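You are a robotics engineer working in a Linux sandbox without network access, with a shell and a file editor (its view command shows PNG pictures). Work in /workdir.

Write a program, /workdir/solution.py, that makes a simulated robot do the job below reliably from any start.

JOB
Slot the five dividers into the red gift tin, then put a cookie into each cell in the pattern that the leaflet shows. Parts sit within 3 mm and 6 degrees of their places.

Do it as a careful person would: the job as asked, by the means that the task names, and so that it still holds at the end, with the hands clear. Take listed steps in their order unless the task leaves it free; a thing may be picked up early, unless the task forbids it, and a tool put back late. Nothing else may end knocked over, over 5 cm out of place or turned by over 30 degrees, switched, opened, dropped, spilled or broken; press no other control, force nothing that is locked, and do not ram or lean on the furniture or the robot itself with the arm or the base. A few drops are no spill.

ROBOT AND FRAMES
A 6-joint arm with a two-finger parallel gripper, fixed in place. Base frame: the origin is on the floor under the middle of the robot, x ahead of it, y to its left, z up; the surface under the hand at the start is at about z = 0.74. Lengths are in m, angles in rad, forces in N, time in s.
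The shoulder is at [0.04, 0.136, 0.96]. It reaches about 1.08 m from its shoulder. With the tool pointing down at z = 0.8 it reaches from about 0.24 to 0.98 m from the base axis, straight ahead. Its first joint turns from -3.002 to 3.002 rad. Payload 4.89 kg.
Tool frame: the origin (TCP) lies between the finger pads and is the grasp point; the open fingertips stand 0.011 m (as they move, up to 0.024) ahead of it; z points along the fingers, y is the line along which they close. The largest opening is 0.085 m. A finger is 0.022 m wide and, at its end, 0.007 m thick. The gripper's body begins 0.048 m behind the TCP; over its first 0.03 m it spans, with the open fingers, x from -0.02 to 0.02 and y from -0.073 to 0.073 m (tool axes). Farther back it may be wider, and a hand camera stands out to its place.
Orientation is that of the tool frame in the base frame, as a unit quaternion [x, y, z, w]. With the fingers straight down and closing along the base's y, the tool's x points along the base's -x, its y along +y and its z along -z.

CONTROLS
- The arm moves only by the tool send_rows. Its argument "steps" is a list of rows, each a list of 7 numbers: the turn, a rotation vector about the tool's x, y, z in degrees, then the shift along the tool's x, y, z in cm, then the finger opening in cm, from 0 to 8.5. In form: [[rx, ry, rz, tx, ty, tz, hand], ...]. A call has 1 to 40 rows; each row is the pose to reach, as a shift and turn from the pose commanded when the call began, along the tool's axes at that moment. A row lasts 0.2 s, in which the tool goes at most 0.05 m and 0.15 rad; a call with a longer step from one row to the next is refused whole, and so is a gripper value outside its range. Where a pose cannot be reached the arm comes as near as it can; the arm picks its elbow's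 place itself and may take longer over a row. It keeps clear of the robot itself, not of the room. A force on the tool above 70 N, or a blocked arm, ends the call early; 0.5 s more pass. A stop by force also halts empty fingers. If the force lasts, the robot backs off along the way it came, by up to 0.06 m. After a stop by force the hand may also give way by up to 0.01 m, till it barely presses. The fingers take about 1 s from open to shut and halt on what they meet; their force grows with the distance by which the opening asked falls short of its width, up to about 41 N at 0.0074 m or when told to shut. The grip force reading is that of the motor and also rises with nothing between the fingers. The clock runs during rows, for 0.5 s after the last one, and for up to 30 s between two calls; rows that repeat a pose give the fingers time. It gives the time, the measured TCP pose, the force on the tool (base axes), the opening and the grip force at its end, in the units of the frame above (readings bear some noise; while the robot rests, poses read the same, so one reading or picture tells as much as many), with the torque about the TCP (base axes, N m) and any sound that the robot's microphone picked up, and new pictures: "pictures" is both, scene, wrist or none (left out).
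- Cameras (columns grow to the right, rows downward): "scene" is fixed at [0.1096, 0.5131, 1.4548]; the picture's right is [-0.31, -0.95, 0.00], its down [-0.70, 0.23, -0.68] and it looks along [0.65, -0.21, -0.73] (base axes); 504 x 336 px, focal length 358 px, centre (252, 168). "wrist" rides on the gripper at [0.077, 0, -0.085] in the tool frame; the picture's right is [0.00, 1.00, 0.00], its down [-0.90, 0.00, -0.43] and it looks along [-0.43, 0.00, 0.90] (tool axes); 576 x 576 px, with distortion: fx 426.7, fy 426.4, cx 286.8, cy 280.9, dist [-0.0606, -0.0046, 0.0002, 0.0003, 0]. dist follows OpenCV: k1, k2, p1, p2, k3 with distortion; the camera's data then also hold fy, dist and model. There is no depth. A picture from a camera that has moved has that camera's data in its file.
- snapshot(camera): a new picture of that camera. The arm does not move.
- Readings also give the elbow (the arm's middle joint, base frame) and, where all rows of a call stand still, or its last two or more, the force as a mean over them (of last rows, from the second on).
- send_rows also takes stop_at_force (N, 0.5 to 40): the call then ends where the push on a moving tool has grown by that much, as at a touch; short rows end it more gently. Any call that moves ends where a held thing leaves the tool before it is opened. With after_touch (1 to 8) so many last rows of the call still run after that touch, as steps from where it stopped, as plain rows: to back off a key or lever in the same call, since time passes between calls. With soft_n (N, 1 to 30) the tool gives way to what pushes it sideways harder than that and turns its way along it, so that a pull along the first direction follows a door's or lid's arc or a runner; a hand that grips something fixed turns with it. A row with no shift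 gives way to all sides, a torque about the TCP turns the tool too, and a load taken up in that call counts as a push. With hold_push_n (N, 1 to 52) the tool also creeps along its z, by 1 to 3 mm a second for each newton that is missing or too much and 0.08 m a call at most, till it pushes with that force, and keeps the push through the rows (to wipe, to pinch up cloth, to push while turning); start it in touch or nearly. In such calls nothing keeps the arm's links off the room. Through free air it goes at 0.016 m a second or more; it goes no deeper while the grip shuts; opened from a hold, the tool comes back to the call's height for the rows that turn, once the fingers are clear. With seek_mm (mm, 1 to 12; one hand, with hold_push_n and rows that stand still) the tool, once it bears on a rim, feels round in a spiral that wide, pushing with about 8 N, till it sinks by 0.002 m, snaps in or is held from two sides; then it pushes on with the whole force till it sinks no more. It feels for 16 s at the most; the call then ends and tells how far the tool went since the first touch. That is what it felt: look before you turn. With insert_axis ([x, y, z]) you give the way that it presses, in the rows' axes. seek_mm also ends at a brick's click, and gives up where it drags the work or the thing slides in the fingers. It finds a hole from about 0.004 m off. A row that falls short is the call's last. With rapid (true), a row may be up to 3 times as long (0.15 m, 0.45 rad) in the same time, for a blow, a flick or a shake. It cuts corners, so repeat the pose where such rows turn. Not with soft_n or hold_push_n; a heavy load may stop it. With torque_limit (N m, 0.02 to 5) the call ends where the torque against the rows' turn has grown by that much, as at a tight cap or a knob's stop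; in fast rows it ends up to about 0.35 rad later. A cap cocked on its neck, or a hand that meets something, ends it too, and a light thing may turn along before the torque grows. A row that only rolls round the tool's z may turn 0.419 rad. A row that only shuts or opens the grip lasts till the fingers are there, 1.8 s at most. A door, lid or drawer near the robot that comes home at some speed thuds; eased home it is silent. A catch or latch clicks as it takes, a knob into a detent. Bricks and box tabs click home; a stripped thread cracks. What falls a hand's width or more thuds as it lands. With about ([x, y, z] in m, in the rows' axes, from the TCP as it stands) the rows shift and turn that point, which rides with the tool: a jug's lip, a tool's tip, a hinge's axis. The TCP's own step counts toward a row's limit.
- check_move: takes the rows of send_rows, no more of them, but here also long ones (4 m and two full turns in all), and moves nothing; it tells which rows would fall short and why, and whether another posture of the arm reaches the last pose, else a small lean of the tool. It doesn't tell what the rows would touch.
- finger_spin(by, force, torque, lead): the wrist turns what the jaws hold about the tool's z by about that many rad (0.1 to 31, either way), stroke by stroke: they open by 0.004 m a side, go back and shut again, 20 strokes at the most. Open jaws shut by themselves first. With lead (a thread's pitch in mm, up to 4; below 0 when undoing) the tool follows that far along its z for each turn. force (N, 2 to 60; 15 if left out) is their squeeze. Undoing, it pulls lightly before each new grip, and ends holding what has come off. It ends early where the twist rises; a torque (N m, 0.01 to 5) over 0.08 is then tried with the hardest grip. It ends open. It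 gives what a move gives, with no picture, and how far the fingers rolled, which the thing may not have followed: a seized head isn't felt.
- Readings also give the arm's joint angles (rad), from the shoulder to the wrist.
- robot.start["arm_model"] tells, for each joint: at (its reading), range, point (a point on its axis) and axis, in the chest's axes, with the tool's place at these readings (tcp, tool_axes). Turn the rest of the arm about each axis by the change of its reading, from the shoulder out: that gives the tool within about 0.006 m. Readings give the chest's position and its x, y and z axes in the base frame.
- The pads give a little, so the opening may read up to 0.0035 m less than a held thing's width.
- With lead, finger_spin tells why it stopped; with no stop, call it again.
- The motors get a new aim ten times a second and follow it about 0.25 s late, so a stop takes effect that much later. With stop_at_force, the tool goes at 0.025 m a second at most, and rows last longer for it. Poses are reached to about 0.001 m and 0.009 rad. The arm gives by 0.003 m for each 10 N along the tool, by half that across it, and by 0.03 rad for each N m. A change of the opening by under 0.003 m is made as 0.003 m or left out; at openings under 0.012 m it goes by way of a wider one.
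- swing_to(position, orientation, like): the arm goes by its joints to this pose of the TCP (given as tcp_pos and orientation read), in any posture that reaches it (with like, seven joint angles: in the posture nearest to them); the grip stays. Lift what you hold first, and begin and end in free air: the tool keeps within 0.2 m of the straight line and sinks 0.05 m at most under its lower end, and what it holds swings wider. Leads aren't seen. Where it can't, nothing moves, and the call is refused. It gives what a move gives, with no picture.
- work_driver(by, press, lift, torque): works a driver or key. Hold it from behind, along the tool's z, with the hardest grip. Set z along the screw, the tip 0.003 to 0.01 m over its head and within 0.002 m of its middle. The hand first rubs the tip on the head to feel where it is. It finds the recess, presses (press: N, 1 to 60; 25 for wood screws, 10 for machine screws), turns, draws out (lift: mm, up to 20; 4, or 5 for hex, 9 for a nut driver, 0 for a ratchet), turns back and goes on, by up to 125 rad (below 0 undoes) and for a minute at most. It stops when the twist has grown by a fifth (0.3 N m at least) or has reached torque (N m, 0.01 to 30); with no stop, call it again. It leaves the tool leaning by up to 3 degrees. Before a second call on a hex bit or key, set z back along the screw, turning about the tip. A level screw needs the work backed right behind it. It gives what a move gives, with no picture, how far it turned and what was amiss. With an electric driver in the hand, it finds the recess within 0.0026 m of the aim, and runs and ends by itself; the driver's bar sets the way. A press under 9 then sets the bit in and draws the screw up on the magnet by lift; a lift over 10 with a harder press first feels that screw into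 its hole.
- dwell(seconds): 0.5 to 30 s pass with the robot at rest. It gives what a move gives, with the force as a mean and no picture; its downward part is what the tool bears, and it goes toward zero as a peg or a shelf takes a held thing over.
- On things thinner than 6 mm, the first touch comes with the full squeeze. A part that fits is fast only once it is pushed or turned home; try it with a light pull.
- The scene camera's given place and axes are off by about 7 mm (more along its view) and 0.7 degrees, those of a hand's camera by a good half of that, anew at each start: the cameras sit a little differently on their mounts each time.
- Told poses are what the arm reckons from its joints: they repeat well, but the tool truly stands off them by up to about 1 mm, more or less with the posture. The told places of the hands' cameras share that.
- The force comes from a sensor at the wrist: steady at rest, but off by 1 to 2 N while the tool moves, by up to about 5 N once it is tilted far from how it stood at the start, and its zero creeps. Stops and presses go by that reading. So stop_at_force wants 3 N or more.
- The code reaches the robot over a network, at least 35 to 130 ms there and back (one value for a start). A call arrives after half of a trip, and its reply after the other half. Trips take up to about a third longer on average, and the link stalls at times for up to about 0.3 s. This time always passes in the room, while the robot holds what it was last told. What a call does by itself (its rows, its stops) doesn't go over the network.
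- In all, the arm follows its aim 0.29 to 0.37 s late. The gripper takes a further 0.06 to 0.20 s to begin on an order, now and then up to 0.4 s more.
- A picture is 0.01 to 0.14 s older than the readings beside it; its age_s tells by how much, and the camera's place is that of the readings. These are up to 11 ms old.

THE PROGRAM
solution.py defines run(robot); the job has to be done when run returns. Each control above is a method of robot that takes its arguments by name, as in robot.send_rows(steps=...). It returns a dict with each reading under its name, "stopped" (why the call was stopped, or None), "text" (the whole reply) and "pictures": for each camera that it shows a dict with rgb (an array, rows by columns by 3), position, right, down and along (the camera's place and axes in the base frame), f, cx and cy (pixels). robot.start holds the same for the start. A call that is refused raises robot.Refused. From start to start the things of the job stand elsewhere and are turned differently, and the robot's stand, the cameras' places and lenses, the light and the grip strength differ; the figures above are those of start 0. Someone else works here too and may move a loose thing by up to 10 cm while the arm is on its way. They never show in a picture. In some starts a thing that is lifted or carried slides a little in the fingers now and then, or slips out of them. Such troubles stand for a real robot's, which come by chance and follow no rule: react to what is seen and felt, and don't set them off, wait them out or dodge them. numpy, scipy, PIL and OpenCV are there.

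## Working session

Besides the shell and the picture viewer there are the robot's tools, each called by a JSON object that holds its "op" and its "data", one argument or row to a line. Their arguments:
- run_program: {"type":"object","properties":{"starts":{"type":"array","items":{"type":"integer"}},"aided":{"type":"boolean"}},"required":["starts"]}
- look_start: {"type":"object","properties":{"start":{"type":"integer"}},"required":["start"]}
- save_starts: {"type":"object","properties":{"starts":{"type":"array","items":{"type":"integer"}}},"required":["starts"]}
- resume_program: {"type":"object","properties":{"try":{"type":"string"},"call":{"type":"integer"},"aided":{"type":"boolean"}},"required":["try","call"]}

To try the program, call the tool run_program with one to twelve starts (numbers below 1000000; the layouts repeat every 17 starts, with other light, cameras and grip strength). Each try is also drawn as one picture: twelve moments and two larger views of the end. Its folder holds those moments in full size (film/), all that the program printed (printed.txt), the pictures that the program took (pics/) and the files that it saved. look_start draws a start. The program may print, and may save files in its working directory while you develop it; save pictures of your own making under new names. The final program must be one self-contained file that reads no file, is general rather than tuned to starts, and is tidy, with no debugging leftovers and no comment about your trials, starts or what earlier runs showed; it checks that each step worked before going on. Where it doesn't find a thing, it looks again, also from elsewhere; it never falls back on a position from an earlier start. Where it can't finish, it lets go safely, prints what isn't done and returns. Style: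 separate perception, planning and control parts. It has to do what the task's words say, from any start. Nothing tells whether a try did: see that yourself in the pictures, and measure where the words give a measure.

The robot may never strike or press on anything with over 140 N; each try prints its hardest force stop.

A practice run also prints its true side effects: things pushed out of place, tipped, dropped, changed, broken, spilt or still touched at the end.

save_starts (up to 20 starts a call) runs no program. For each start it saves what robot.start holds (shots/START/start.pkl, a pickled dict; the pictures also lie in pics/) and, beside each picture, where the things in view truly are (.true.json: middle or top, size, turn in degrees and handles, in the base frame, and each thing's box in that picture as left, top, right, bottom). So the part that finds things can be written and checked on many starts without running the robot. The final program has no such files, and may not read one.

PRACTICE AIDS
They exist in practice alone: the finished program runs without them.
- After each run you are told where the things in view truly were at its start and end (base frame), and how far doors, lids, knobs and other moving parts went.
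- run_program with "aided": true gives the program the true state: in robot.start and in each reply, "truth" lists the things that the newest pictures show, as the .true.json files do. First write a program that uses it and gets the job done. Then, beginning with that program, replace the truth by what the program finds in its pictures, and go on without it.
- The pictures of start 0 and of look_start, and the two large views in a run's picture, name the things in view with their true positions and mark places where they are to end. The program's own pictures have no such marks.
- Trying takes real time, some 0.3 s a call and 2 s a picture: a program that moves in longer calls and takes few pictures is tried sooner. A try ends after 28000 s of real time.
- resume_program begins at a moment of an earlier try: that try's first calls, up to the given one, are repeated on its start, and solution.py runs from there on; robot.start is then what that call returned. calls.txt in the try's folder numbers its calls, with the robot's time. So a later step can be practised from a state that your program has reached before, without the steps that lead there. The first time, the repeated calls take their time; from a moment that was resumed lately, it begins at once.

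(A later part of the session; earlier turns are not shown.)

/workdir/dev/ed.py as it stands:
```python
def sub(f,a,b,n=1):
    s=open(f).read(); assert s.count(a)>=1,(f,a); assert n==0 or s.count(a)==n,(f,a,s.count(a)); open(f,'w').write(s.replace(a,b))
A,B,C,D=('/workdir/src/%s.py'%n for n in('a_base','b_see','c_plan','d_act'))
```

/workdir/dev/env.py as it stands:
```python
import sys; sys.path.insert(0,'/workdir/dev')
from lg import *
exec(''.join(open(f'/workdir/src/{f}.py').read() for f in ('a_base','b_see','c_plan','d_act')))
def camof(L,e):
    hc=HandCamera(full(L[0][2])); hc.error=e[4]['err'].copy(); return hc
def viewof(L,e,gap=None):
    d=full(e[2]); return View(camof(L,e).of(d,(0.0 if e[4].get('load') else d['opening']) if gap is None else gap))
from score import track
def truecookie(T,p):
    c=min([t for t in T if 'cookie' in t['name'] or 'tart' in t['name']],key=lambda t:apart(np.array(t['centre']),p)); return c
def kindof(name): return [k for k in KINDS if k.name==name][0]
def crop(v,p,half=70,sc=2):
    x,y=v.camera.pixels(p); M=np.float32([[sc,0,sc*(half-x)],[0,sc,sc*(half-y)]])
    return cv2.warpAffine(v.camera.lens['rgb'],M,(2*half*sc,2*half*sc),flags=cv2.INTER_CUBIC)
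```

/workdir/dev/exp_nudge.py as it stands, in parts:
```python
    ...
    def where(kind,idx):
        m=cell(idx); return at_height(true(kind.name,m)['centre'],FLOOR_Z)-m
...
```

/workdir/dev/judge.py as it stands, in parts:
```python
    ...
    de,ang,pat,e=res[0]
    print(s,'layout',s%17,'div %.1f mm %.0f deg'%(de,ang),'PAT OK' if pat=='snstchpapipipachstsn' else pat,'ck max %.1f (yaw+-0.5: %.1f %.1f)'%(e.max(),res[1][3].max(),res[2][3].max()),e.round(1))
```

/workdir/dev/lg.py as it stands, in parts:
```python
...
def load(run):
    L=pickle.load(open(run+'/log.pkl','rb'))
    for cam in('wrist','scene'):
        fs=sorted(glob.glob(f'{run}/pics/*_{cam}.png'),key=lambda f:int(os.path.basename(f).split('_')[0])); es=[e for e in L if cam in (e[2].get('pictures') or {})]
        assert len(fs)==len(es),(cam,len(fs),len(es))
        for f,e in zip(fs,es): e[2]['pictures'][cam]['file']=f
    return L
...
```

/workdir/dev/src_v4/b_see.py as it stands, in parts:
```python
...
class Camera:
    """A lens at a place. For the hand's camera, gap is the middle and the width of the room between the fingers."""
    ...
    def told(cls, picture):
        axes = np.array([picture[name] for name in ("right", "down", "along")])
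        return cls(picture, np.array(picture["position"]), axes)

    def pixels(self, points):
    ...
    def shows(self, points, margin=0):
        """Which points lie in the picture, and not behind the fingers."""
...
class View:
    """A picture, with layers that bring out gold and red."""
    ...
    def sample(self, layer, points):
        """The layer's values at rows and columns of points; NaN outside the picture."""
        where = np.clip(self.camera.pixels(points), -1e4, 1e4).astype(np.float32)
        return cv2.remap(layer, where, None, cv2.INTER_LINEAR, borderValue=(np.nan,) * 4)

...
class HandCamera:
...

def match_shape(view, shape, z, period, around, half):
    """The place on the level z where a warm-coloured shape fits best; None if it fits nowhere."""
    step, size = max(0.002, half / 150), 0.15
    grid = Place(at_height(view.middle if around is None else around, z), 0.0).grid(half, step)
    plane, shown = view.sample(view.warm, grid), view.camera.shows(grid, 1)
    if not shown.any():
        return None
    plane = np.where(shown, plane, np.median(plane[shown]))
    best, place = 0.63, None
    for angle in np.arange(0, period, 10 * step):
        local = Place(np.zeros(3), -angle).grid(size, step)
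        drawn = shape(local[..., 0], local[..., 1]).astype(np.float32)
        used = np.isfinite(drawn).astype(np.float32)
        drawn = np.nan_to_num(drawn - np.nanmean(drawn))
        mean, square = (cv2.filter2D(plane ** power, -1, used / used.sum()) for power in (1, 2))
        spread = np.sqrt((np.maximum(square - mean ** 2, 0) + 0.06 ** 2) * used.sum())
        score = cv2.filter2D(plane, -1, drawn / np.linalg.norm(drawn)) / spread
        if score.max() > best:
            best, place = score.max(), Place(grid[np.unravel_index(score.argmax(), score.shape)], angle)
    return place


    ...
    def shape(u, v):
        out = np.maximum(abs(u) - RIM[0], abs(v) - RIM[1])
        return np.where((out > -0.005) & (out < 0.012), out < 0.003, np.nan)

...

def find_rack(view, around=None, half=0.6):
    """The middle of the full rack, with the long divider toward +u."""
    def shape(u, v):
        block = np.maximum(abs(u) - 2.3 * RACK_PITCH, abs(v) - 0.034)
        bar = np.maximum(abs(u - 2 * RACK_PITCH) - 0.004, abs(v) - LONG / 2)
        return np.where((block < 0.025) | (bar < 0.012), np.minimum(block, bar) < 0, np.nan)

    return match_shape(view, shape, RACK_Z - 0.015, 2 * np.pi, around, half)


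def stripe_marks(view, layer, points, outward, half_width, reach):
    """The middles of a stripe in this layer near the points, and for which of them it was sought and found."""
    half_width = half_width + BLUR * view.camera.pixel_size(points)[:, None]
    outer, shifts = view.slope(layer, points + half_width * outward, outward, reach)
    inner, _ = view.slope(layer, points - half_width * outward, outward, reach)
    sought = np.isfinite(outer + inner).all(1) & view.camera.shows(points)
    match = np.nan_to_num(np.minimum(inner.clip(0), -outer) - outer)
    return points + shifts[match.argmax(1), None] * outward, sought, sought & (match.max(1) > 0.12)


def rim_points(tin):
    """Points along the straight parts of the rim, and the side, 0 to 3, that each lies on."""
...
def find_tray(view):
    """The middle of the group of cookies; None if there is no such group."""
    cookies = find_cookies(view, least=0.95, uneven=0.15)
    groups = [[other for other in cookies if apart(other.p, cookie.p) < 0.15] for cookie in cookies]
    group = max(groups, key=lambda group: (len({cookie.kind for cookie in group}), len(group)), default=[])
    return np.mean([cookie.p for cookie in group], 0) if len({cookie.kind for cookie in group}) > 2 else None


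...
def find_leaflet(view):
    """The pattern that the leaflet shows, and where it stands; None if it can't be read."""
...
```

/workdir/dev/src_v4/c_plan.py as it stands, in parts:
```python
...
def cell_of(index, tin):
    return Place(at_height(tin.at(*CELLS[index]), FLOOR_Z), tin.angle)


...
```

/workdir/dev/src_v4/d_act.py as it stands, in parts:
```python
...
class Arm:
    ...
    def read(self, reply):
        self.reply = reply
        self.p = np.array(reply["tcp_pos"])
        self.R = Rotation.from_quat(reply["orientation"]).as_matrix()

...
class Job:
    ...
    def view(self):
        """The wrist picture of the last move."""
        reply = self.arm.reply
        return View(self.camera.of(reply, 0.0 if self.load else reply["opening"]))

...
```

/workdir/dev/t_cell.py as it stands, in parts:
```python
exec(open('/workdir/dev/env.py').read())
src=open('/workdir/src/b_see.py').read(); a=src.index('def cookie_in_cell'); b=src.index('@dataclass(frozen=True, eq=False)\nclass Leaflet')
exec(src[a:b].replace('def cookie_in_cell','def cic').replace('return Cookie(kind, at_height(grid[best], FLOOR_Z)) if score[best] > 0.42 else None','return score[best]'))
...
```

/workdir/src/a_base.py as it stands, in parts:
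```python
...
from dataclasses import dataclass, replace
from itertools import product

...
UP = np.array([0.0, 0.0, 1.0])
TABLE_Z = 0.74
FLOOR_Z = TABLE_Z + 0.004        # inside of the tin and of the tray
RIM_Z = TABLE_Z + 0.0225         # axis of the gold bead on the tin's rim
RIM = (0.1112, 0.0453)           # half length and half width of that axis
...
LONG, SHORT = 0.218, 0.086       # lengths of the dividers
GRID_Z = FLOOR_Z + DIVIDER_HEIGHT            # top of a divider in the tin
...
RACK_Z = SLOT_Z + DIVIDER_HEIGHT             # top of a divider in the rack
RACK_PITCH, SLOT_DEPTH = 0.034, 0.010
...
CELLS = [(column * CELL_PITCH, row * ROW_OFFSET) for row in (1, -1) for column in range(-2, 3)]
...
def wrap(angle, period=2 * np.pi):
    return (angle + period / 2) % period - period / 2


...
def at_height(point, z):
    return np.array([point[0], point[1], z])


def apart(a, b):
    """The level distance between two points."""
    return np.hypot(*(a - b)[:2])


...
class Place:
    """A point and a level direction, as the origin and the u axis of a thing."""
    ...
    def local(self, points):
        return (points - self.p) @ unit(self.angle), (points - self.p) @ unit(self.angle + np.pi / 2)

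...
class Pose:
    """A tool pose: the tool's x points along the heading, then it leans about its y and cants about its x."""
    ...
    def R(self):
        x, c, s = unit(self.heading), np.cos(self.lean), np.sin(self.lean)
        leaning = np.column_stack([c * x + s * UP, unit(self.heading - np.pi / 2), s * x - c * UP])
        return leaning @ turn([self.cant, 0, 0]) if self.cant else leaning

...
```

View /workdir/runs/042_start113/film.png

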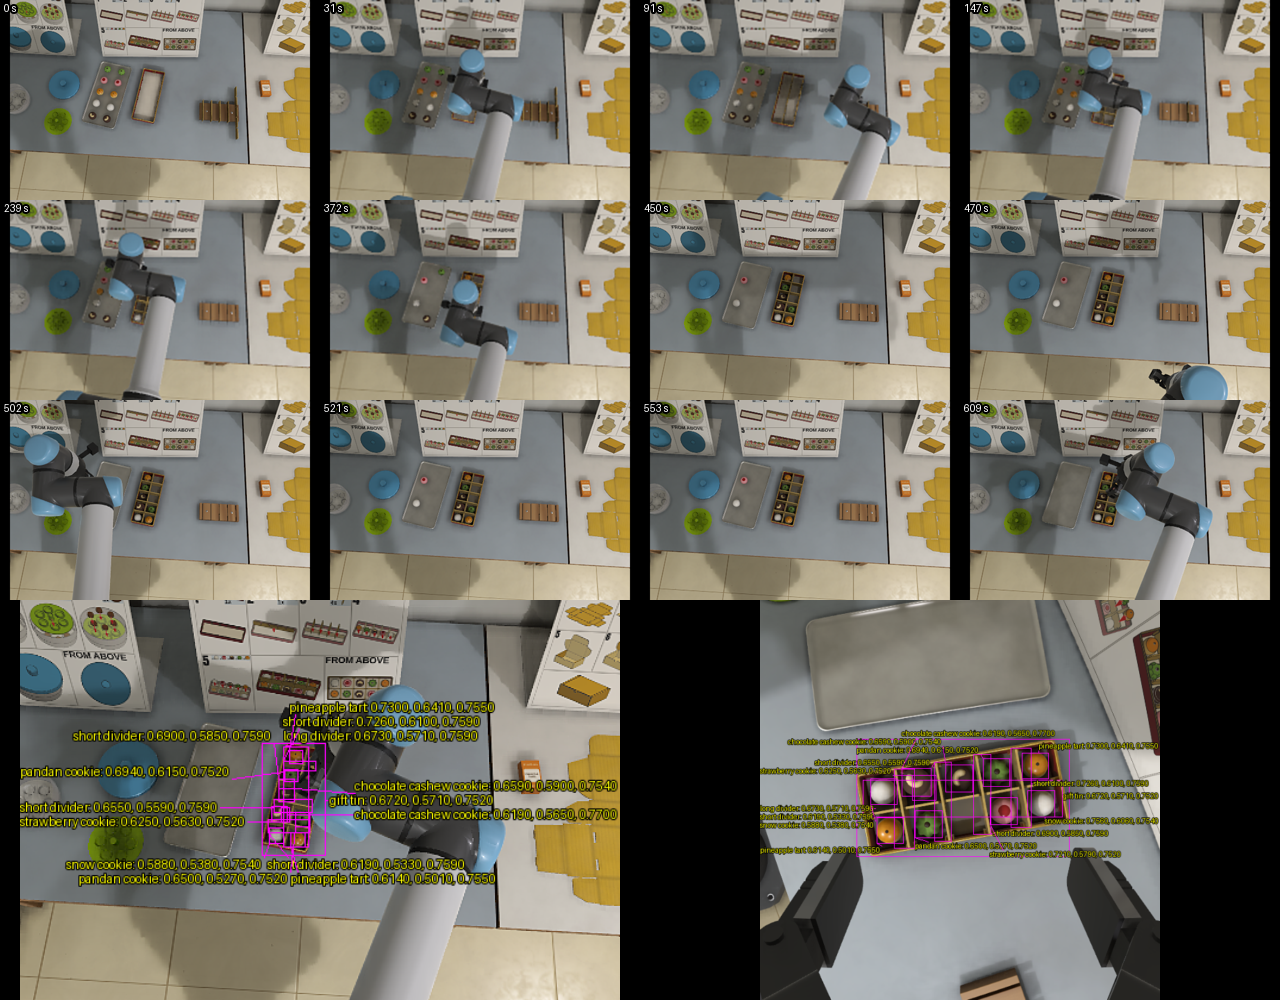

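```bash
cd /workdir && cat > dev/t_expo.py <<'EOF'
exec(open('/workdir/dev/env.py').read())
for p in sys.argv[1:]:
  for run in sorted(glob.glob(f'runs/{p}*')):
    L=load(run); out=[]
    for i,e in enumerate(L):
        if e[3].startswith('fill') and 'approach_tin/sight_tin/look' in e[3] and e[2].get('pictures'):
            tin=Place(*e[4]['tin']); k=e[4]['cells'][0]; c=cell_of(k,tin); g,h,l=e[4]['goal']; q=g+0.015*Pose(g,h,l).R[:,2]
            u,v=c.local(q); out.append('%d:(%.0f,%.0f,%.0f)h%.0f'%(k,1000*u,1000*v*np.sign(CELLS[k][1]),1000*(q[2]-0.008-GRID_Z),np.degrees(wrap(h-tin.angle))))
    print(run[5:],*out)
EOF
python3 dev/t_expo.py 041 038; for s in 111 113; do python3 - <<EOF
import re
L=open('/workdir/runs/042_start$s/printed.txt').read(); print(L[:300])
EOF
done
```

```text
041_start56 0:(40,0,41)h-180 1:(0,0,41)h-180 2:(-20,0,41)h-180 3:(-60,0,41)h-180 4:(20,0,61)h-180 5:(0,-0,41)h90 6:(0,-0,41)h-180 7:(-20,-0,41)h-180 8:(-60,0,41)h-180 9:(20,0,61)h-180
041_start59 0:(0,-3,62)h90 1:(20,-0,81)h90 2:(0,0,61)h90 3:(-0,-20,61)h90 4:(0,-20,61)h90 5:(-0,1,44)h90 6:(-0,2,43)h90 7:(-0,-17,43)h90 8:(0,3,42)h90 9:(-0,3,42)h90
041_start62 0:(40,0,41)h-180 1:(0,0,41)h-180 2:(-20,0,41)h-180 3:(21,-0,64)h-180 4:(3,-20,62)h-180 5:(0,-0,41)h90 6:(2,-0,43)h180 7:(-20,0,41)h-180 8:(43,-0,82)h-180 9:(3,-0,62)h180
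041_start67 0:(0,-3,83)h90 1:(0,-3,82)h90 2:(0,0,61)h90 3:(20,-20,61)h90 4:(-0,-20,61)h90 5:(-0,1,44)h90 6:(-0,2,43)h90 7:(0,-18,63)h90 8:(-0,3,43)h90 9:(-0,3,42)h90
038_start21 0:(0,0,41)h-90 1:(0,0,41)h-180 2:(-20,0,41)h-180 3:(-60,-0,41)h-180 4:(20,0,61)h-180 5:(20,0,61)h180 6:(0,-0,41)h-180 7:(0,-0,61)h-90 8:(-60,-0,41)h-180 9:(20,-0,41)h180
038_start42 0:(20,-3,82)h90 1:(20,0,81)h90 2:(0,0,61)h90 3:(0,-20,61)h90 4:(-0,-20,61)h90 5:(-0,2,43)h90 6:(-0,2,43)h90 7:(0,3,63)h90 8:(0,3,42)h90 9:(0,-0,41)h90
038_start45 0:(40,0,41)h-180 1:(0,0,41)h-180 2:(-20,0,41)h-180 3:(22,-0,64)h-180 4:(-17,0,102)h-180 5:(0,-0,41)h90 6:(2,0,43)h-180 7:(-20,0,41)h-180 8:(43,-0,82)h-180 9:(3,0,82)h-180
038_start50 0:(-0,-3,83)h90 1:(-0,-3,82)h90 2:(0,0,61)h90 3:(20,-20,61)h90 4:(0,-20,61)h90 5:(-0,2,44)h90 6:(-0,2,43)h90 7:(-0,-17,63)h90 8:(0,3,43)h90 9:(0,3,42)h90
Setback: the pandan cookie has left the fingers
Setback: the fingers missed the pandan cookie
The dividers and the cookies are in place.

Setback: stopped in row 4: the held thing left the tool; the commanded pose is now the measured one
Setback: the chocolate cashew cookie has left the fingers
Setback: the chocolate cashew cookie was not found
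Setback: the chocolate cashew cookie was not found
Setback: the chocolate cashew cookie was
```

{"op": "save_starts", "data": {
  "starts": [3001,3002,3003,3004,3005,3006,3007,3008,3009,3010,3011,3012,3013,3014,3015,3016,3017,3018,3019,3020]
}}

```text
shots/3001: start.pkl, pics/000_scene.true.json, pics/000_wrist.true.json
shots/3002: start.pkl, pics/000_scene.true.json, pics/000_wrist.true.json
shots/3003: start.pkl, pics/000_scene.true.json, pics/000_wrist.true.json
shots/3004: start.pkl, pics/000_scene.true.json, pics/000_wrist.true.json
shots/3005: start.pkl, pics/000_scene.true.json, pics/000_wrist.true.json
shots/3006: start.pkl, pics/000_scene.true.json, pics/000_wrist.true.json
shots/3007: start.pkl, pics/000_scene.true.json, pics/000_wrist.true.json
shots/3008: start.pkl, pics/000_scene.true.json, pics/000_wrist.true.json
shots/3009: start.pkl, pics/000_scene.true.json, pics/000_wrist.true.json
shots/3010: start.pkl, pics/000_scene.true.json, pics/000_wrist.true.json
shots/3011: start.pkl, pics/000_scene.true.json, pics/000_wrist.true.json
shots/3012: start.pkl, pics/000_scene.true.json, pics/000_wrist.true.json
shots/3013: start.pkl, pics/000_scene.true.json, pics/000_wrist.true.json
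shots/3014: start.pkl, pics/000_scene.true.json, pics/000_wrist.true.json
shots/3015: start.pkl, pics/000_scene.true.json, pics/000_wrist.true.json
shots/3016: start.pkl, pics/000_scene.true.json, pics/000_wrist.true.json
shots/3017: start.pkl, pics/000_scene.true.json, pics/000_wrist.true.json
shots/3018: start.pkl, pics/000_scene.true.json, pics/000_wrist.true.json
shots/3019: start.pkl, pics/000_scene.true.json, pics/000_wrist.true.json
shots/3020: start.pkl, pics/000_scene.true.json, pics/000_wrist.true.json
```

{"op": "save_starts", "data": {
  "starts": [3021,3022,3023,3024,3025,3026,3027,3028,3029,3030,3031,3032,3033,3034,3035,3036,3037,3038,3039,3040]
}}

```text
shots/3021: start.pkl, pics/000_scene.true.json, pics/000_wrist.true.json
shots/3022: start.pkl, pics/000_scene.true.json, pics/000_wrist.true.json
shots/3023: start.pkl, pics/000_scene.true.json, pics/000_wrist.true.json
shots/3024: start.pkl, pics/000_scene.true.json, pics/000_wrist.true.json
shots/3025: start.pkl, pics/000_scene.true.json, pics/000_wrist.true.json
shots/3026: start.pkl, pics/000_scene.true.json, pics/000_wrist.true.json
shots/3027: start.pkl, pics/000_scene.true.json, pics/000_wrist.true.json
shots/3028: start.pkl, pics/000_scene.true.json, pics/000_wrist.true.json
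shots/3029: start.pkl, pics/000_scene.true.json, pics/000_wrist.true.json
shots/3030: start.pkl, pics/000_scene.true.json, pics/000_wrist.true.json
shots/3031: start.pkl, pics/000_scene.true.json, pics/000_wrist.true.json
shots/3032: start.pkl, pics/000_scene.true.json, pics/000_wrist.true.json
shots/3033: start.pkl, pics/000_scene.true.json, pics/000_wrist.true.json
shots/3034: start.pkl, pics/000_scene.true.json, pics/000_wrist.true.json
shots/3035: start.pkl, pics/000_scene.true.json, pics/000_wrist.true.json
shots/3036: start.pkl, pics/000_scene.true.json, pics/000_wrist.true.json
shots/3037: start.pkl, pics/000_scene.true.json, pics/000_wrist.true.json
shots/3038: start.pkl, pics/000_scene.true.json, pics/000_wrist.true.json
shots/3039: start.pkl, pics/000_scene.true.json, pics/000_wrist.true.json
shots/3040: start.pkl, pics/000_scene.true.json, pics/000_wrist.true.json
```

{"op": "save_starts", "data": {
  "starts": [3041,3042,3043,3044,3045,3046,3047,3048,3049,3050,3051,3052,3053,3054,3055,3056,3057,3058,3059,3060]
}}

```text
shots/3041: start.pkl, pics/000_scene.true.json, pics/000_wrist.true.json
shots/3042: start.pkl, pics/000_scene.true.json, pics/000_wrist.true.json
shots/3043: start.pkl, pics/000_scene.true.json, pics/000_wrist.true.json
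shots/3044: start.pkl, pics/000_scene.true.json, pics/000_wrist.true.json
shots/3045: start.pkl, pics/000_scene.true.json, pics/000_wrist.true.json
shots/3046: start.pkl, pics/000_scene.true.json, pics/000_wrist.true.json
shots/3047: start.pkl, pics/000_scene.true.json, pics/000_wrist.true.json
shots/3048: start.pkl, pics/000_scene.true.json, pics/000_wrist.true.json
shots/3049: start.pkl, pics/000_scene.true.json, pics/000_wrist.true.json
shots/3050: start.pkl, pics/000_scene.true.json, pics/000_wrist.true.json
shots/3051: start.pkl, pics/000_scene.true.json, pics/000_wrist.true.json
shots/3052: start.pkl, pics/000_scene.true.json, pics/000_wrist.true.json
shots/3053: start.pkl, pics/000_scene.true.json, pics/000_wrist.true.json
shots/3054: start.pkl, pics/000_scene.true.json, pics/000_wrist.true.json
shots/3055: start.pkl, pics/000_scene.true.json, pics/000_wrist.true.json
shots/3056: start.pkl, pics/000_scene.true.json, pics/000_wrist.true.json
shots/3057: start.pkl, pics/000_scene.true.json, pics/000_wrist.true.json
shots/3058: start.pkl, pics/000_scene.true.json, pics/000_wrist.true.json
shots/3059: start.pkl, pics/000_scene.true.json, pics/000_wrist.true.json
shots/3060: start.pkl, pics/000_scene.true.json, pics/000_wrist.true.json
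```

```bash
cd /workdir && head -c 400 shots/3001/pics/000_scene.true.json; cat > dev/t_marg.py <<'EOF'
__name__='x'
exec(open('/workdir/dev/t_tin.py').read())
from multiprocessing import Pool
cv2.setNumThreads(1)
def truth(s):
    T=json.load(open(f'shots/{s}/pics/000_scene.true.json')); T=T if isinstance(T,list) else T.get('things',T)
    return T
def scores(view, shape, levels, period, around=None, half=0.6):
    step, size = max(0.002, half / 150), 0.15
    grid = Place(at_height(view.middle if around is None else around, 0), 0.0).grid(half, step)
    plane = np.min([view.sample(view.warm, grid + z * UP) for z in levels], 0)
    shown = np.all([view.camera.shows(grid + z * UP, 1) for z in levels], 0)
    plane = np.where(shown, plane, np.median(plane[shown]))
    S=[]
    for angle in np.arange(0, period, 10 * step):
        local = Place(np.zeros(3), -angle).grid(size, step)
        drawn = shape(local[..., 0], local[..., 1]).astype(np.float32)
        used = np.isfinite(drawn).astype(np.float32)
        drawn = np.nan_to_num(drawn - np.nanmean(drawn))
        mean, square = (cv2.filter2D(plane ** power, -1, used / used.sum()) for power in (1, 2))
        spread = np.sqrt((np.maximum(square - mean ** 2, 0) + 0.06 ** 2) * used.sum())
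        S.append(cv2.filter2D(plane, -1, drawn / np.linalg.norm(drawn)) / spread)
    return grid,np.max(S,0)
def mk(a,b,c):
    def f(u,v):
        out = np.maximum(abs(u) - RIM[0], abs(v) - RIM[1]); return np.where((out > a) & (out < c), out < b, np.nan)
    return f
def rshape(u, v):
    block = np.maximum(abs(u) - 2.3 * RACK_PITCH, abs(v) - 0.034)
    bar = np.maximum(abs(u - 2 * RACK_PITCH) - 0.004, abs(v) - LONG / 2)
    return np.where((block < 0.025) | (bar < 0.012), np.minimum(block, bar) < 0, np.nan)
def soft(a,b,c,d):
    def f(u,v):
        out = np.maximum(abs(u) - RIM[0], abs(v) - RIM[1]); return np.where((out > a) & (out < b),1.0,np.where((out>c)&(out<d),0.0,np.nan))
    return f
Z=TABLE_Z
V={'old':(mk(-.005,.003,.012),[RIM_Z]),'min':(mk(-.005,.003,.012),[RIM_Z-.002,Z+.006]),'min2':(mk(-.005,.003,.012),[RIM_Z-.004,Z+.008]),
   'soft':(soft(-.004,.002,.006,.013),[RIM_Z-.002,Z+.006]),'soft2':(soft(-.004,.002,.006,.013),[RIM_Z-.004,Z+.008]),'soft0':(soft(-.004,.002,.006,.013),[RIM_Z,Z+.003])}
def one(s):
    S=pickle.load(open(f'shots/{s}/start.pkl','rb')); v=View(Camera.told(S['pictures']['scene'])); T=truth(s); r=[]
    tin=[t for t in T if t['name']=='gift tin']; D=[t['centre'] for t in T if 'divider' in t['name']]
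    if not tin or len(D)<5: return None
    for name,(sh,lv) in list(V.items())+[('rack',(rshape,[RACK_Z-.015]))]:
        true=np.mean(D,0) if name=='rack' else np.array(tin[0]['centre'])
        g,sc=scores(v,sh,lv,2*np.pi if name=='rack' else np.pi); d=np.linalg.norm((g-true)[...,:2],axis=-1)
        r+=[sc[d<0.03].max(),sc[d>0.06].max()]
    return [s]+r
if __name__=='x' and 'marg' in sys.argv[0]:
    R=[one(s) for s in sorted(map(int,os.listdir('shots')))]; print('skipped',sum(r is None for r in R)); R=np.array([r for r in R if r])
    for i,name in enumerate(list(V)+['rack']):
        t,o=R[:,1+2*i],R[:,2+2*i]; print(name,'true',np.percentile(t,[0,5,50]).round(2),'worst',R[np.argsort(t)[:4],0].astype(int),'other',np.percentile(o,[50,95,100]).round(2),'least gap %.2f'%(t-o).min())
EOF
time python3 dev/t_marg.py
```

```text
{"time_s": 0.0, "things": [{"name": "gift tin", "centre": [0.746, 0.272, 0.752], "size": [0.226, 0.094, 0.024], "yaw": 46.0, "tilt": 0, "foot_top_z": [0.74, 0.764], "box": [224, 125, 305, 225]}, {"name": "long divider", "centre": [0.934, 0.11, 0.761], "size": [0.218, 0.003, 0.03], "yaw": 45.0, "tilt": 0, "foot_top_z": [0.746, 0.776], "box": [340, 179, 387, 264]}, {"name": "short divider", "centre"skipped 0
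old true [0.65 0.71 0.78] worst [3020 3010 1708 1796] other [0.47 0.52 0.63] least gap 0.15
min true [0.68 0.71 0.79] worst [3020 3002 3010 3022] other [0.48 0.51 0.62] least gap 0.15
min2 true [0.66 0.7  0.78] worst [3020 3002 3010 3015] other [0.47 0.51 0.62] least gap 0.20
soft true [0.78 0.86 0.9 ] worst [3010 3020 3002 1731] other [0.55 0.6  0.69] least gap 0.23
soft2 true [0.78 0.85 0.9 ] worst [3010 3020 3015 3002] other [0.55 0.6  0.69] least gap 0.22
soft0 true [0.79 0.86 0.9 ] worst [3010    0 1731 3052] other [0.55 0.6  0.69] least gap 0.23
rack true [0.67 0.77 0.84] worst [   0 3052 1725 3020] other [0.57 0.68 0.78] least gap -0.08
real	8m30.467s
user	8m22.575s
sys	0m4.829s
```

```bash
cd /workdir && cat > dev/t_m2.py <<'EOF'
exec(open('/workdir/dev/t_marg.py').read())
def two(s):
    S=pickle.load(open(f'shots/{s}/start.pkl','rb')); v=View(Camera.told(S['pictures']['scene'])); T=truth(s); r=[]
    tin=[t for t in T if t['name']=='gift tin']; D=[t['centre'] for t in T if 'divider' in t['name']]
    for name,(sh,lv) in [('tin',V['soft0']),('rack',(rshape,[RACK_Z-.015]))]:
        true=np.mean(D,0) if name=='rack' else np.array(tin[0]['centre'])
        g,sc=scores(v,sh,lv,2*np.pi if name=='rack' else np.pi); d=np.linalg.norm((g-true)[...,:2],axis=-1)
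        o=np.unravel_index((sc*(d>0.06)).argmax(),sc.shape); t=sc[d<0.03].max()
        r.append((name,s,t,sc[o],d[o],v.camera.pixels(g[o]+.76*UP),v.camera.pixels(true)))
    return r
R=[x for r in Pool(2).map(two,sorted(map(int,os.listdir('shots')))) for x in r]; ims=[]
for name in ('tin','rack'):
    for n,s,t,o,d,px,pt in sorted([r for r in R if r[0]==name],key=lambda r:r[2]-r[3])[:4 if name=='tin' else 8]:
        print(n,s,s%17,'%.2f %.2f d %.2f'%(t,o,d))
        im=cv2.imread(f'shots/{s}/pics/000_scene.png'); cv2.circle(im,tuple(map(int,px)),12,(255,0,255),2); cv2.circle(im,tuple(map(int,pt)),5,(0,255,0),2); cv2.putText(im,f'{n} {s}',(5,16),0,0.6,(0,255,255),2); ims.append(cv2.resize(im,(378,252)))
cv2.imwrite('v/b.png',np.vstack([np.hstack(ims[i:i+4]) for i in (0,4,8)]))
EOF
time python3 dev/t_m2.py
```

```text
Traceback (most recent call last):
  File "/workdir/dev/t_m2.py", line 11, in <module>
    R=[x for r in Pool(2).map(two,sorted(map(int,os.listdir('shots')))) for x in r]; ims=[]
                  ~~~~~~~~~~~^^^^^^^^^^^^^^^^^^^^^^^^^^^^^^^^^^^^^^^^^^
_pickle.PicklingError: Can't pickle <function two at 0x7f8d6bd937e0>: import of module 'x' failed

real	0m0.516s
user	0m0.517s
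sys	0m0.096s
```

View /workdir/v/b.png

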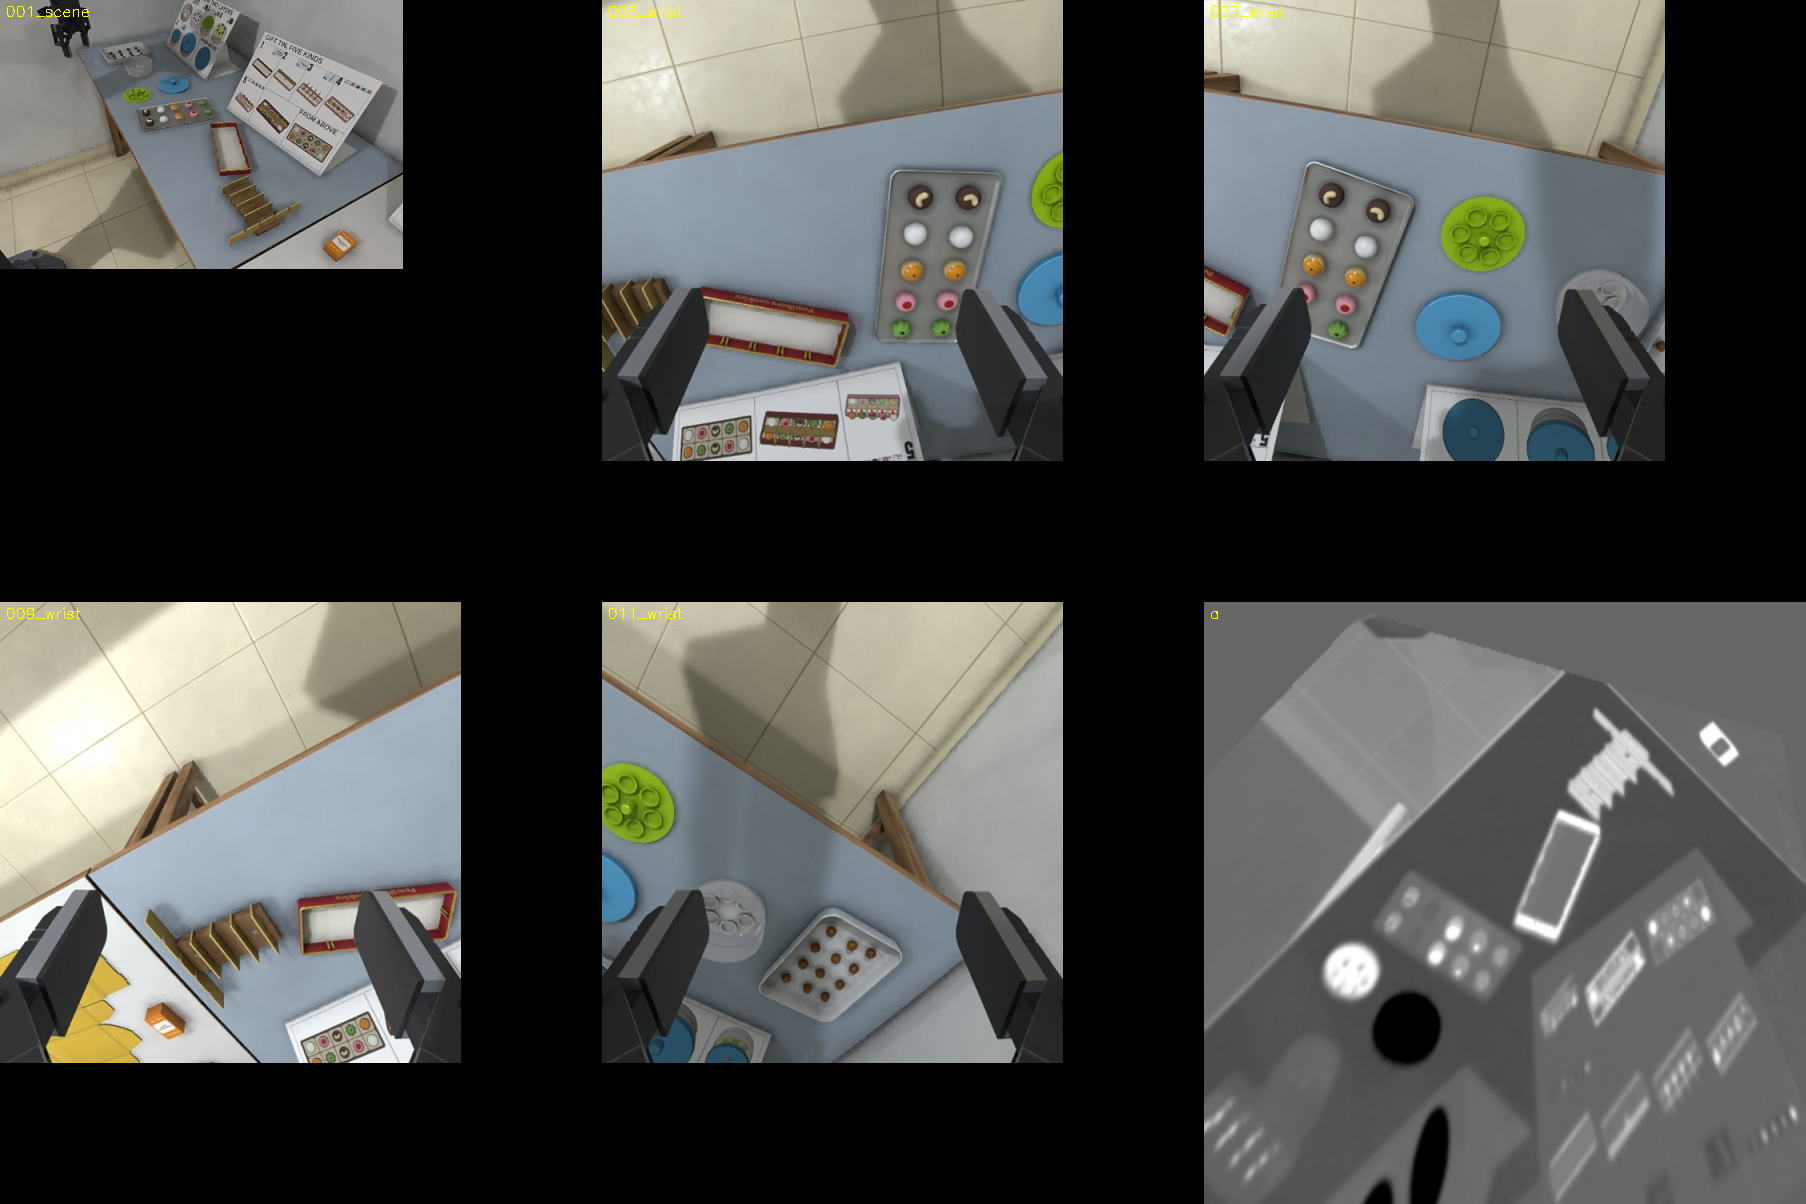

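```bash
cd /workdir && sed -i "s/^def two(s):/__name__='__main__'\ndef two(s):/" dev/t_m2.py && rm v/b.png && time python3 dev/t_m2.py
```

```text
tin 8 8 0.91 0.69 d 0.52
tin 3029 3 0.88 0.61 d 0.06
tin 0 0 0.84 0.57 d 0.06
tin 3052 9 0.86 0.57 d 0.06
rack 3052 9 0.70 0.78 d 0.51
rack 0 0 0.67 0.60 d 0.36
rack 3003 11 0.84 0.73 d 0.49
rack 1762 11 0.80 0.69 d 0.50
rack 3010 1 0.77 0.65 d 0.84
rack 3051 8 0.80 0.65 d 0.51
rack 8 8 0.87 0.72 d 0.50
rack 1725 8 0.73 0.56 d 0.45
real	1m43.748s
user	3m9.481s
sys	0m3.755s
```

View /workdir/v/b.png

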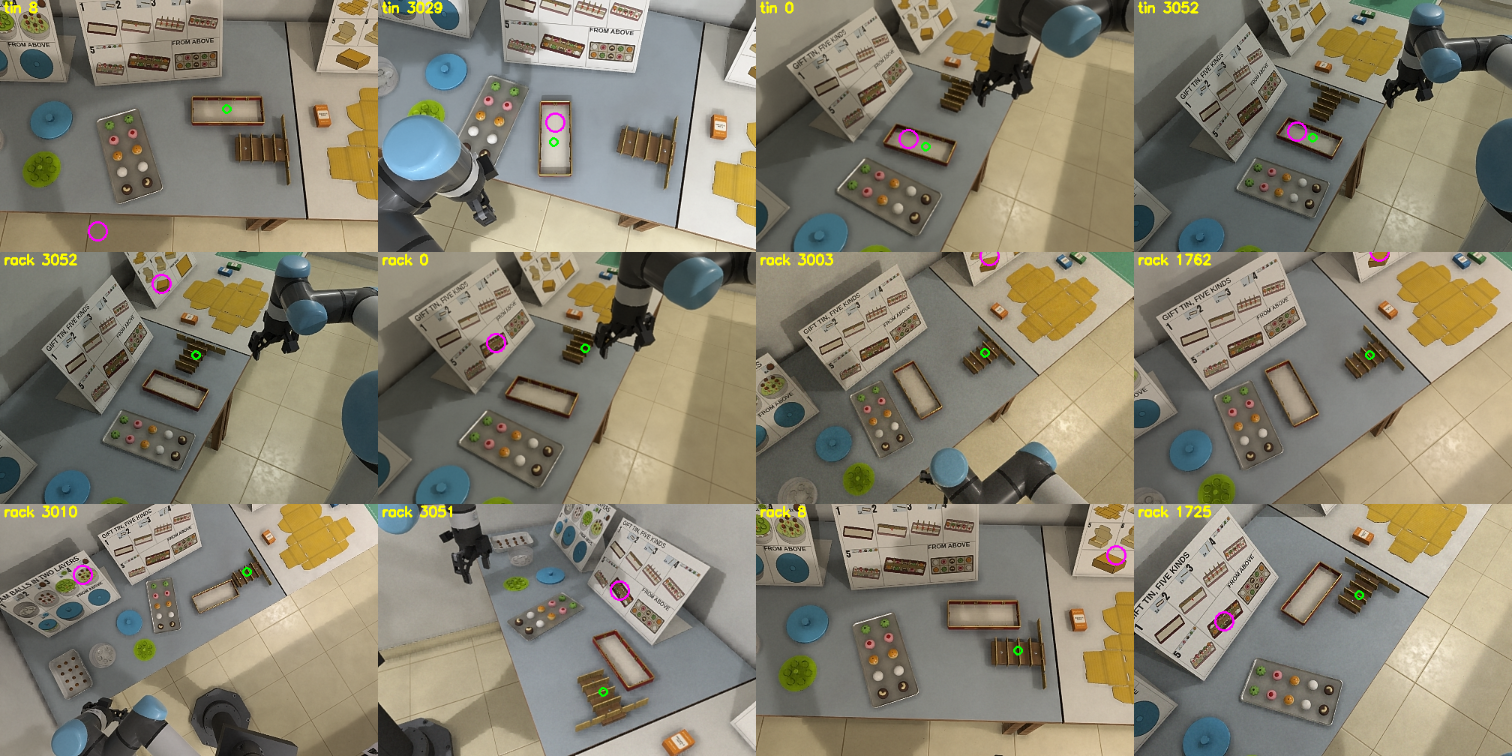

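```bash
cd /workdir && cat > dev/t_m3.py <<'EOF'
exec(open('/workdir/dev/t_marg.py').read())
__name__='__main__'
def scores2(view, shape, levels, period, around, half, blur):
    step, size = max(0.002, half / 150), 0.15
    grid = Place(at_height(view.middle if around is None else around, 0), 0.0).grid(half, step)
    shown = np.all([view.camera.shows(grid + z * UP, 1) for z in levels], 0)
    P=[np.nan_to_num(view.sample(view.warm, grid + z * UP)) for z in levels]
    if blur: P=[cv2.GaussianBlur(p,(0,0),blur/step) for p in P]
    plane = np.min(P, 0); plane = np.where(shown, plane, np.median(plane[shown]))
    S=[]
    for angle in np.arange(0, period, 10 * step):
        local = Place(np.zeros(3), -angle).grid(size, step)
        drawn = shape(local[..., 0], local[..., 1]).astype(np.float32)
        used = np.isfinite(drawn).astype(np.float32)
        drawn = np.nan_to_num(drawn - np.nanmean(drawn))
        mean, square = (cv2.filter2D(plane ** power, -1, used / used.sum()) for power in (1, 2))
        spread = np.sqrt((np.maximum(square - mean ** 2, 0) + 0.06 ** 2) * used.sum())
        S.append(cv2.filter2D(plane, -1, drawn / np.linalg.norm(drawn)) / spread)
    return grid,np.max(S,0)
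W={'old':(mk(-.005,.003,.012),[RIM_Z],0),'soft0':(soft(-.004,.002,.006,.013),[RIM_Z,Z+.003],0),'soft0b':(soft(-.004,.002,.006,.013),[RIM_Z,Z+.003],.002),
   'soft1b':(soft(-.003,.002,.006,.013),[RIM_Z,Z+.005],.002),'softR':(soft(-.004,.002,.006,.013),[RIM_Z],0)}
def go(run):
    L=load(run); out=[]; n=0
    for e in L:
        if 'wrist' not in (e[2].get('pictures') or {}) or not e[4] or not e[4].get('tin'): continue
        v=viewof(L,e); tin=Place(*e[4]['tin'])
        if 'locate_rack' in e[3]:
            rk=e[4]['rack'][0]
            for lv,bl in (([RACK_Z-.015],0),([RACK_Z-.015],.002),([RACK_Z-.005,Z+.008],.002)):
                g,sc=scores2(v,rshape,lv,2*np.pi,rk,0.22,bl); print(run[5:],'rack %.2f'%sc.max(),end='; ')
            print()
        if v.camera.shows(rim_points(tin)[0],5).mean()<0.97: continue
        n+=1
        if n%3 and 'withdraw' not in e[3]: continue
        r=[]
        for sh,lv,bl in W.values():
            g,sc=scores2(v,sh,lv,np.pi,tin.p,0.22,bl); d=np.linalg.norm((g-tin.p)[...,:2],axis=-1); r+=[sc[d<0.008].max(),sc[d>0.012].max()]
        out.append([e[4]['nd'],e[4]['load']]+r)
    return out
if 'm3' in sys.argv[0]:
  R=np.array([x for r in Pool(2).map(go,sorted(glob.glob('runs/041*')+glob.glob('runs/038*'))) for x in r],float)
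  for name,sel in (('empty',R[:,0]==5),('grid',R[:,0]<5)):
    for i,k in enumerate(W): t,o=R[sel,2+2*i],R[sel,3+2*i]; print(name,sel.sum(),k,'true',np.percentile(t,[0,10,50]).round(2),'other',np.percentile(o,[50,100]).round(2),'gap %.2f'%(t-o).min())
  run='runs/042_start112'; true=np.array([0.785,0.433,0])
  for n in ('001_scene','005_wrist','009_wrist'):
    v=View(Camera.told(pic(f'{run}/pics/{n}.png',pic(f'{run}/pics/000_{n[4:]}.png'))))
    print(n,[(k,*np.round([sc[d<.03].max(),sc[d>.06].max()],2).tolist()) for k,(sh,lv,bl) in W.items() for g,sc in [scores2(v,sh,lv,np.pi,None,0.6,bl)] for d in [np.linalg.norm((g-true)[...,:2],axis=-1)]])
EOF
time python3 dev/t_m3.py
```

```text
038_start21 rack 0.89; 038_start21 rack 0.90; 038_start21 rack 0.89; 
038_start50 rack 0.89; 038_start50 rack 0.90; 038_start50 rack 0.88; 
041_start59 rack 0.89; 041_start59 rack 0.89; 041_start59 rack 0.88; 
041_start67 rack 0.87; 041_start67 rack 0.88; 041_start67 rack 0.87; 
038_start42 rack 0.89; 038_start42 rack 0.89; 038_start42 rack 0.88; 
038_start45 rack 0.86; 038_start45 rack 0.87; 038_start45 rack 0.88; 
041_start56 rack 0.88; 041_start56 rack 0.89; 041_start56 rack 0.87; 
041_start62 rack 0.88; 041_start62 rack 0.89; 041_start62 rack 0.88; Traceback (most recent call last):
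  File "/workdir/dev/t_m3.py", line 42, in <module>
    for name,sel in (('empty',R[:,0]==5),('grid',R[:,0]<5)):
                              ~^^^^^
IndexError: too many indices for array: array is 1-dimensional, but 2 were indexed

real	0m46.864s
user	1m30.342s
sys	0m1.308s
```

```bash
cd /workdir && python3 - <<'EOF'
exec(open('dev/ed.py').read())
f='dev/t_m3.py'
sub(f,"or not e[4] or not e[4].get('tin'): continue","or not e[4]: continue")
sub(f,"tin=Place(*e[4]['tin'])","tin=Place(*(e[4]['tin'] or next(x[4]['tin'] for x in L if x[4] and x[4].get('tin'))))")
sub(f,"if 'locate_rack' in e[3]:","if 0:")
sub(f,".mean()<0.97",".mean()<0.8")
sub(f,"if n%3 and 'withdraw' not in e[3]: continue","")
sub(f,"e[4]['load']]+r","v.camera.shows(rim_points(tin)[0],5).mean()]+r")
sub(f,"'gap %.2f'%(t-o).min())","'gap %.2f'%(t-o).min(),'shown',np.percentile(R[sel,1],[0,50,100]).round(2))")
EOF
time python3 dev/t_m3.py
```

```text
empty 21 old true [0.67 0.69 0.78] other [0.63 0.84] gap -0.13 shown [0.83 0.97 1.  ]
empty 21 soft0 true [0.71 0.71 0.79] other [0.66 0.84] gap -0.13 shown [0.83 0.97 1.  ]
empty 21 soft0b true [0.76 0.77 0.83] other [0.68 0.89] gap -0.13 shown [0.83 0.97 1.  ]
empty 21 soft1b true [0.76 0.76 0.84] other [0.69 0.9 ] gap -0.14 shown [0.83 0.97 1.  ]
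empty 21 softR true [0.72 0.74 0.84] other [0.69 0.91] gap -0.11 shown [0.83 0.97 1.  ]
grid 10 old true [0.76 0.77 0.82] other [0.61 0.67] gap 0.10 shown [0.8 0.9 1. ]
grid 10 soft0 true [0.7  0.77 0.83] other [0.65 0.72] gap 0.09 shown [0.8 0.9 1. ]
grid 10 soft0b true [0.71 0.79 0.84] other [0.65 0.72] gap 0.09 shown [0.8 0.9 1. ]
grid 10 soft1b true [0.74 0.81 0.85] other [0.65 0.72] gap 0.09 shown [0.8 0.9 1. ]
grid 10 softR true [0.81 0.82 0.87] other [0.66 0.71] gap 0.11 shown [0.8 0.9 1. ]
001_scene [('old', 0.6200000047683716, 0.49000000953674316), ('soft0', 0.8700000047683716, 0.5400000214576721), ('soft0b', 0.8700000047683716, 0.5299999713897705), ('soft1b', 0.8600000143051147, 0.5199999809265137), ('softR', 0.7300000190734863, 0.5699999928474426)]
005_wrist [('old', 0.4300000071525574, 0.5299999713897705), ('soft0', 0.800000011920929, 0.6299999952316284), ('soft0b', 0.8100000023841858, 0.6299999952316284), ('soft1b', 0.8199999928474426, 0.6200000047683716), ('softR', 0.5400000214576721, 0.6399999856948853)]
009_wrist [('old', 0.44999998807907104, 0.5), ('soft0', 0.7300000190734863, 0.5600000023841858), ('soft0b', 0.7400000095367432, 0.550000011920929), ('soft1b', 0.7799999713897705, 0.550000011920929), ('softR', 0.5400000214576721, 0.5899999737739563)]
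real	2m20.947s
user	4m19.029s
sys	0m0.659s
```

```bash
cd /workdir && python3 - <<'EOF'
exec(open('dev/ed.py').read())
sub(A,"from itertools import product","from itertools import permutations, product")
sub(A,"TABLE_Z = 0.74\n","TABLE_Z = 0.74\nREACH = 1.1                      # nothing farther from the robot is of use\n")
s=open(B).read()
a=s.index("def match_shape("); b=s.index("def find_rack(")
s=s[:a]+'''def match_shape(view, shape, levels, period, around, half):
    """The place within reach where an upright, warm-coloured shape fits best; None if it fits nowhere.

    Only what looks warm on each of the levels counts, so that the slant of the view doesn't matter."""
    step, size = max(0.002, half / 150), 0.15
    grids = [Place(at_height(view.middle if around is None else around, z), 0.0).grid(half, step) for z in levels]
    shown = np.all([view.camera.shows(grid, 1) for grid in grids], 0)
    if not shown.any():
        return None
    planes = [np.nan_to_num(view.sample(view.warm, grid)) for grid in grids]
    plane = np.min([cv2.GaussianBlur(plane, (0, 0), 0.002 / step) for plane in planes], 0)
    plane = np.where(shown, plane, np.median(plane[shown]))
    within_reach = np.linalg.norm(grids[0][..., :2], axis=-1) < REACH
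    best, place = 0.68, None
    for angle in np.arange(0, period, 10 * step):
        local = Place(np.zeros(3), -angle).grid(size, step)
        drawn = shape(local[..., 0], local[..., 1]).astype(np.float32)
        used = np.isfinite(drawn).astype(np.float32)
        drawn = np.nan_to_num(drawn - np.nanmean(drawn))
        mean, square = (cv2.filter2D(plane ** power, -1, used / used.sum()) for power in (1, 2))
        spread = np.sqrt((np.maximum(square - mean ** 2, 0) + 0.06 ** 2) * used.sum())
        score = within_reach * cv2.filter2D(plane, -1, drawn / np.linalg.norm(drawn)) / spread
        if score.max() > best:
            best, place = score.max(), Place(grids[0][np.unravel_index(score.argmax(), score.shape)], angle)
    return place


def find_tin(view, around=None, half=0.6):
    def shape(u, v):
        out = np.maximum(abs(u) - RIM[0], abs(v) - RIM[1])
        return np.select([(out > -0.003) & (out < 0.002), (out > 0.006) & (out < 0.013)], [1.0, 0.0], np.nan)

    return match_shape(view, shape, (RIM_Z, TABLE_Z + 0.005), np.pi, around, half)


'''+s[b:]
open(B,'w').write(s)
sub(B,"match_shape(view, shape, RACK_Z - 0.015, 2 * np.pi, around, half)","match_shape(view, shape, (RACK_Z - 0.015, TABLE_Z + 0.008), 2 * np.pi, around, half)")
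EOF
cat > dev/t_m4.py <<'EOF'
exec(open('/workdir/dev/t_marg.py').read())
__name__='__main__'
src=open('/workdir/src/b_see.py').read(); src=src[src.index('def match_shape('):src.index('def stripe_marks(')]
exec(src.replace('best, place = 0.68, None','best, place, S = 0.3, None, 0').replace('        if score.max() > best','        S = np.maximum(S, score)\n        if score.max() > best').replace('    return place\n','    return place, grids[0], S\n'))
def two(s):
    S=pickle.load(open(f'shots/{s}/start.pkl','rb')); v=View(Camera.told(S['pictures']['scene'])); T=truth(s); r=[s]
    tin=[t for t in T if t['name']=='gift tin']; D=[t['centre'] for t in T if 'divider' in t['name']]
    for f,true,ang,per in ((find_tin,np.array(tin[0]['centre']),np.radians(tin[0]['yaw']),np.pi),(find_rack,np.mean(D,0),-np.pi/4,2*np.pi)):
        p,g,sc=f(v); d=np.linalg.norm((g-true)[...,:2],axis=-1); r+=[sc[d<0.03].max(),sc[d>0.1].max(),1000*apart(p.p,true),abs(np.degrees(wrap(p.angle-ang,per)))]
    lf=find_leaflet(v); tr=find_tray(v); C=np.mean([t['centre'] for t in T if 'cookie' in t['name'] or 'tart' in t['name']],0)
    r+=[0 if lf is None else 1 if ''.join(k.name[:2] for k in lf.pattern)=='snstchpapipipachstsn' else -1, np.nan if tr is None else 1000*apart(tr,C)]
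    return r
R=np.array(Pool(2).map(two,sorted(map(int,os.listdir('shots')))))
for i,name in enumerate(('tin','rack')):
    t,o,d,a=R[:,1+4*i:5+4*i].T; print(name,'true',np.percentile(t,[0,5,50]).round(2),'worst',R[np.argsort(t)[:4],0].astype(int),'other',np.percentile(o,[50,95,100]).round(2),'least gap %.2f'%(t-o).min(),'err mm %.0f deg %.0f'%(d.max(),a.max()))
print('leaflet none',R[R[:,9]==0,0],'wrong',R[R[:,9]<0,0],'tray none',R[np.isnan(R[:,10]),0],'tray err',np.nanpercentile(R[:,10],[50,90,100]).round())
EOF
time python3 dev/t_m4.py
```

```text
tin true [0.76 0.87 0.9 ] worst [3010 3002   14 3040] other [0.48 0.55 0.67] least gap 0.25 err mm 27 deg 2
rack true [0.72 0.81 0.87] worst [   0 3020 3052 3010] other [0.54 0.63 0.7 ] least gap 0.15 err mm 36 deg 1
leaflet none [] wrong [] tray none [] tray err [10. 20. 43.]
real	2m5.514s
user	3m54.263s
sys	0m1.864s
```

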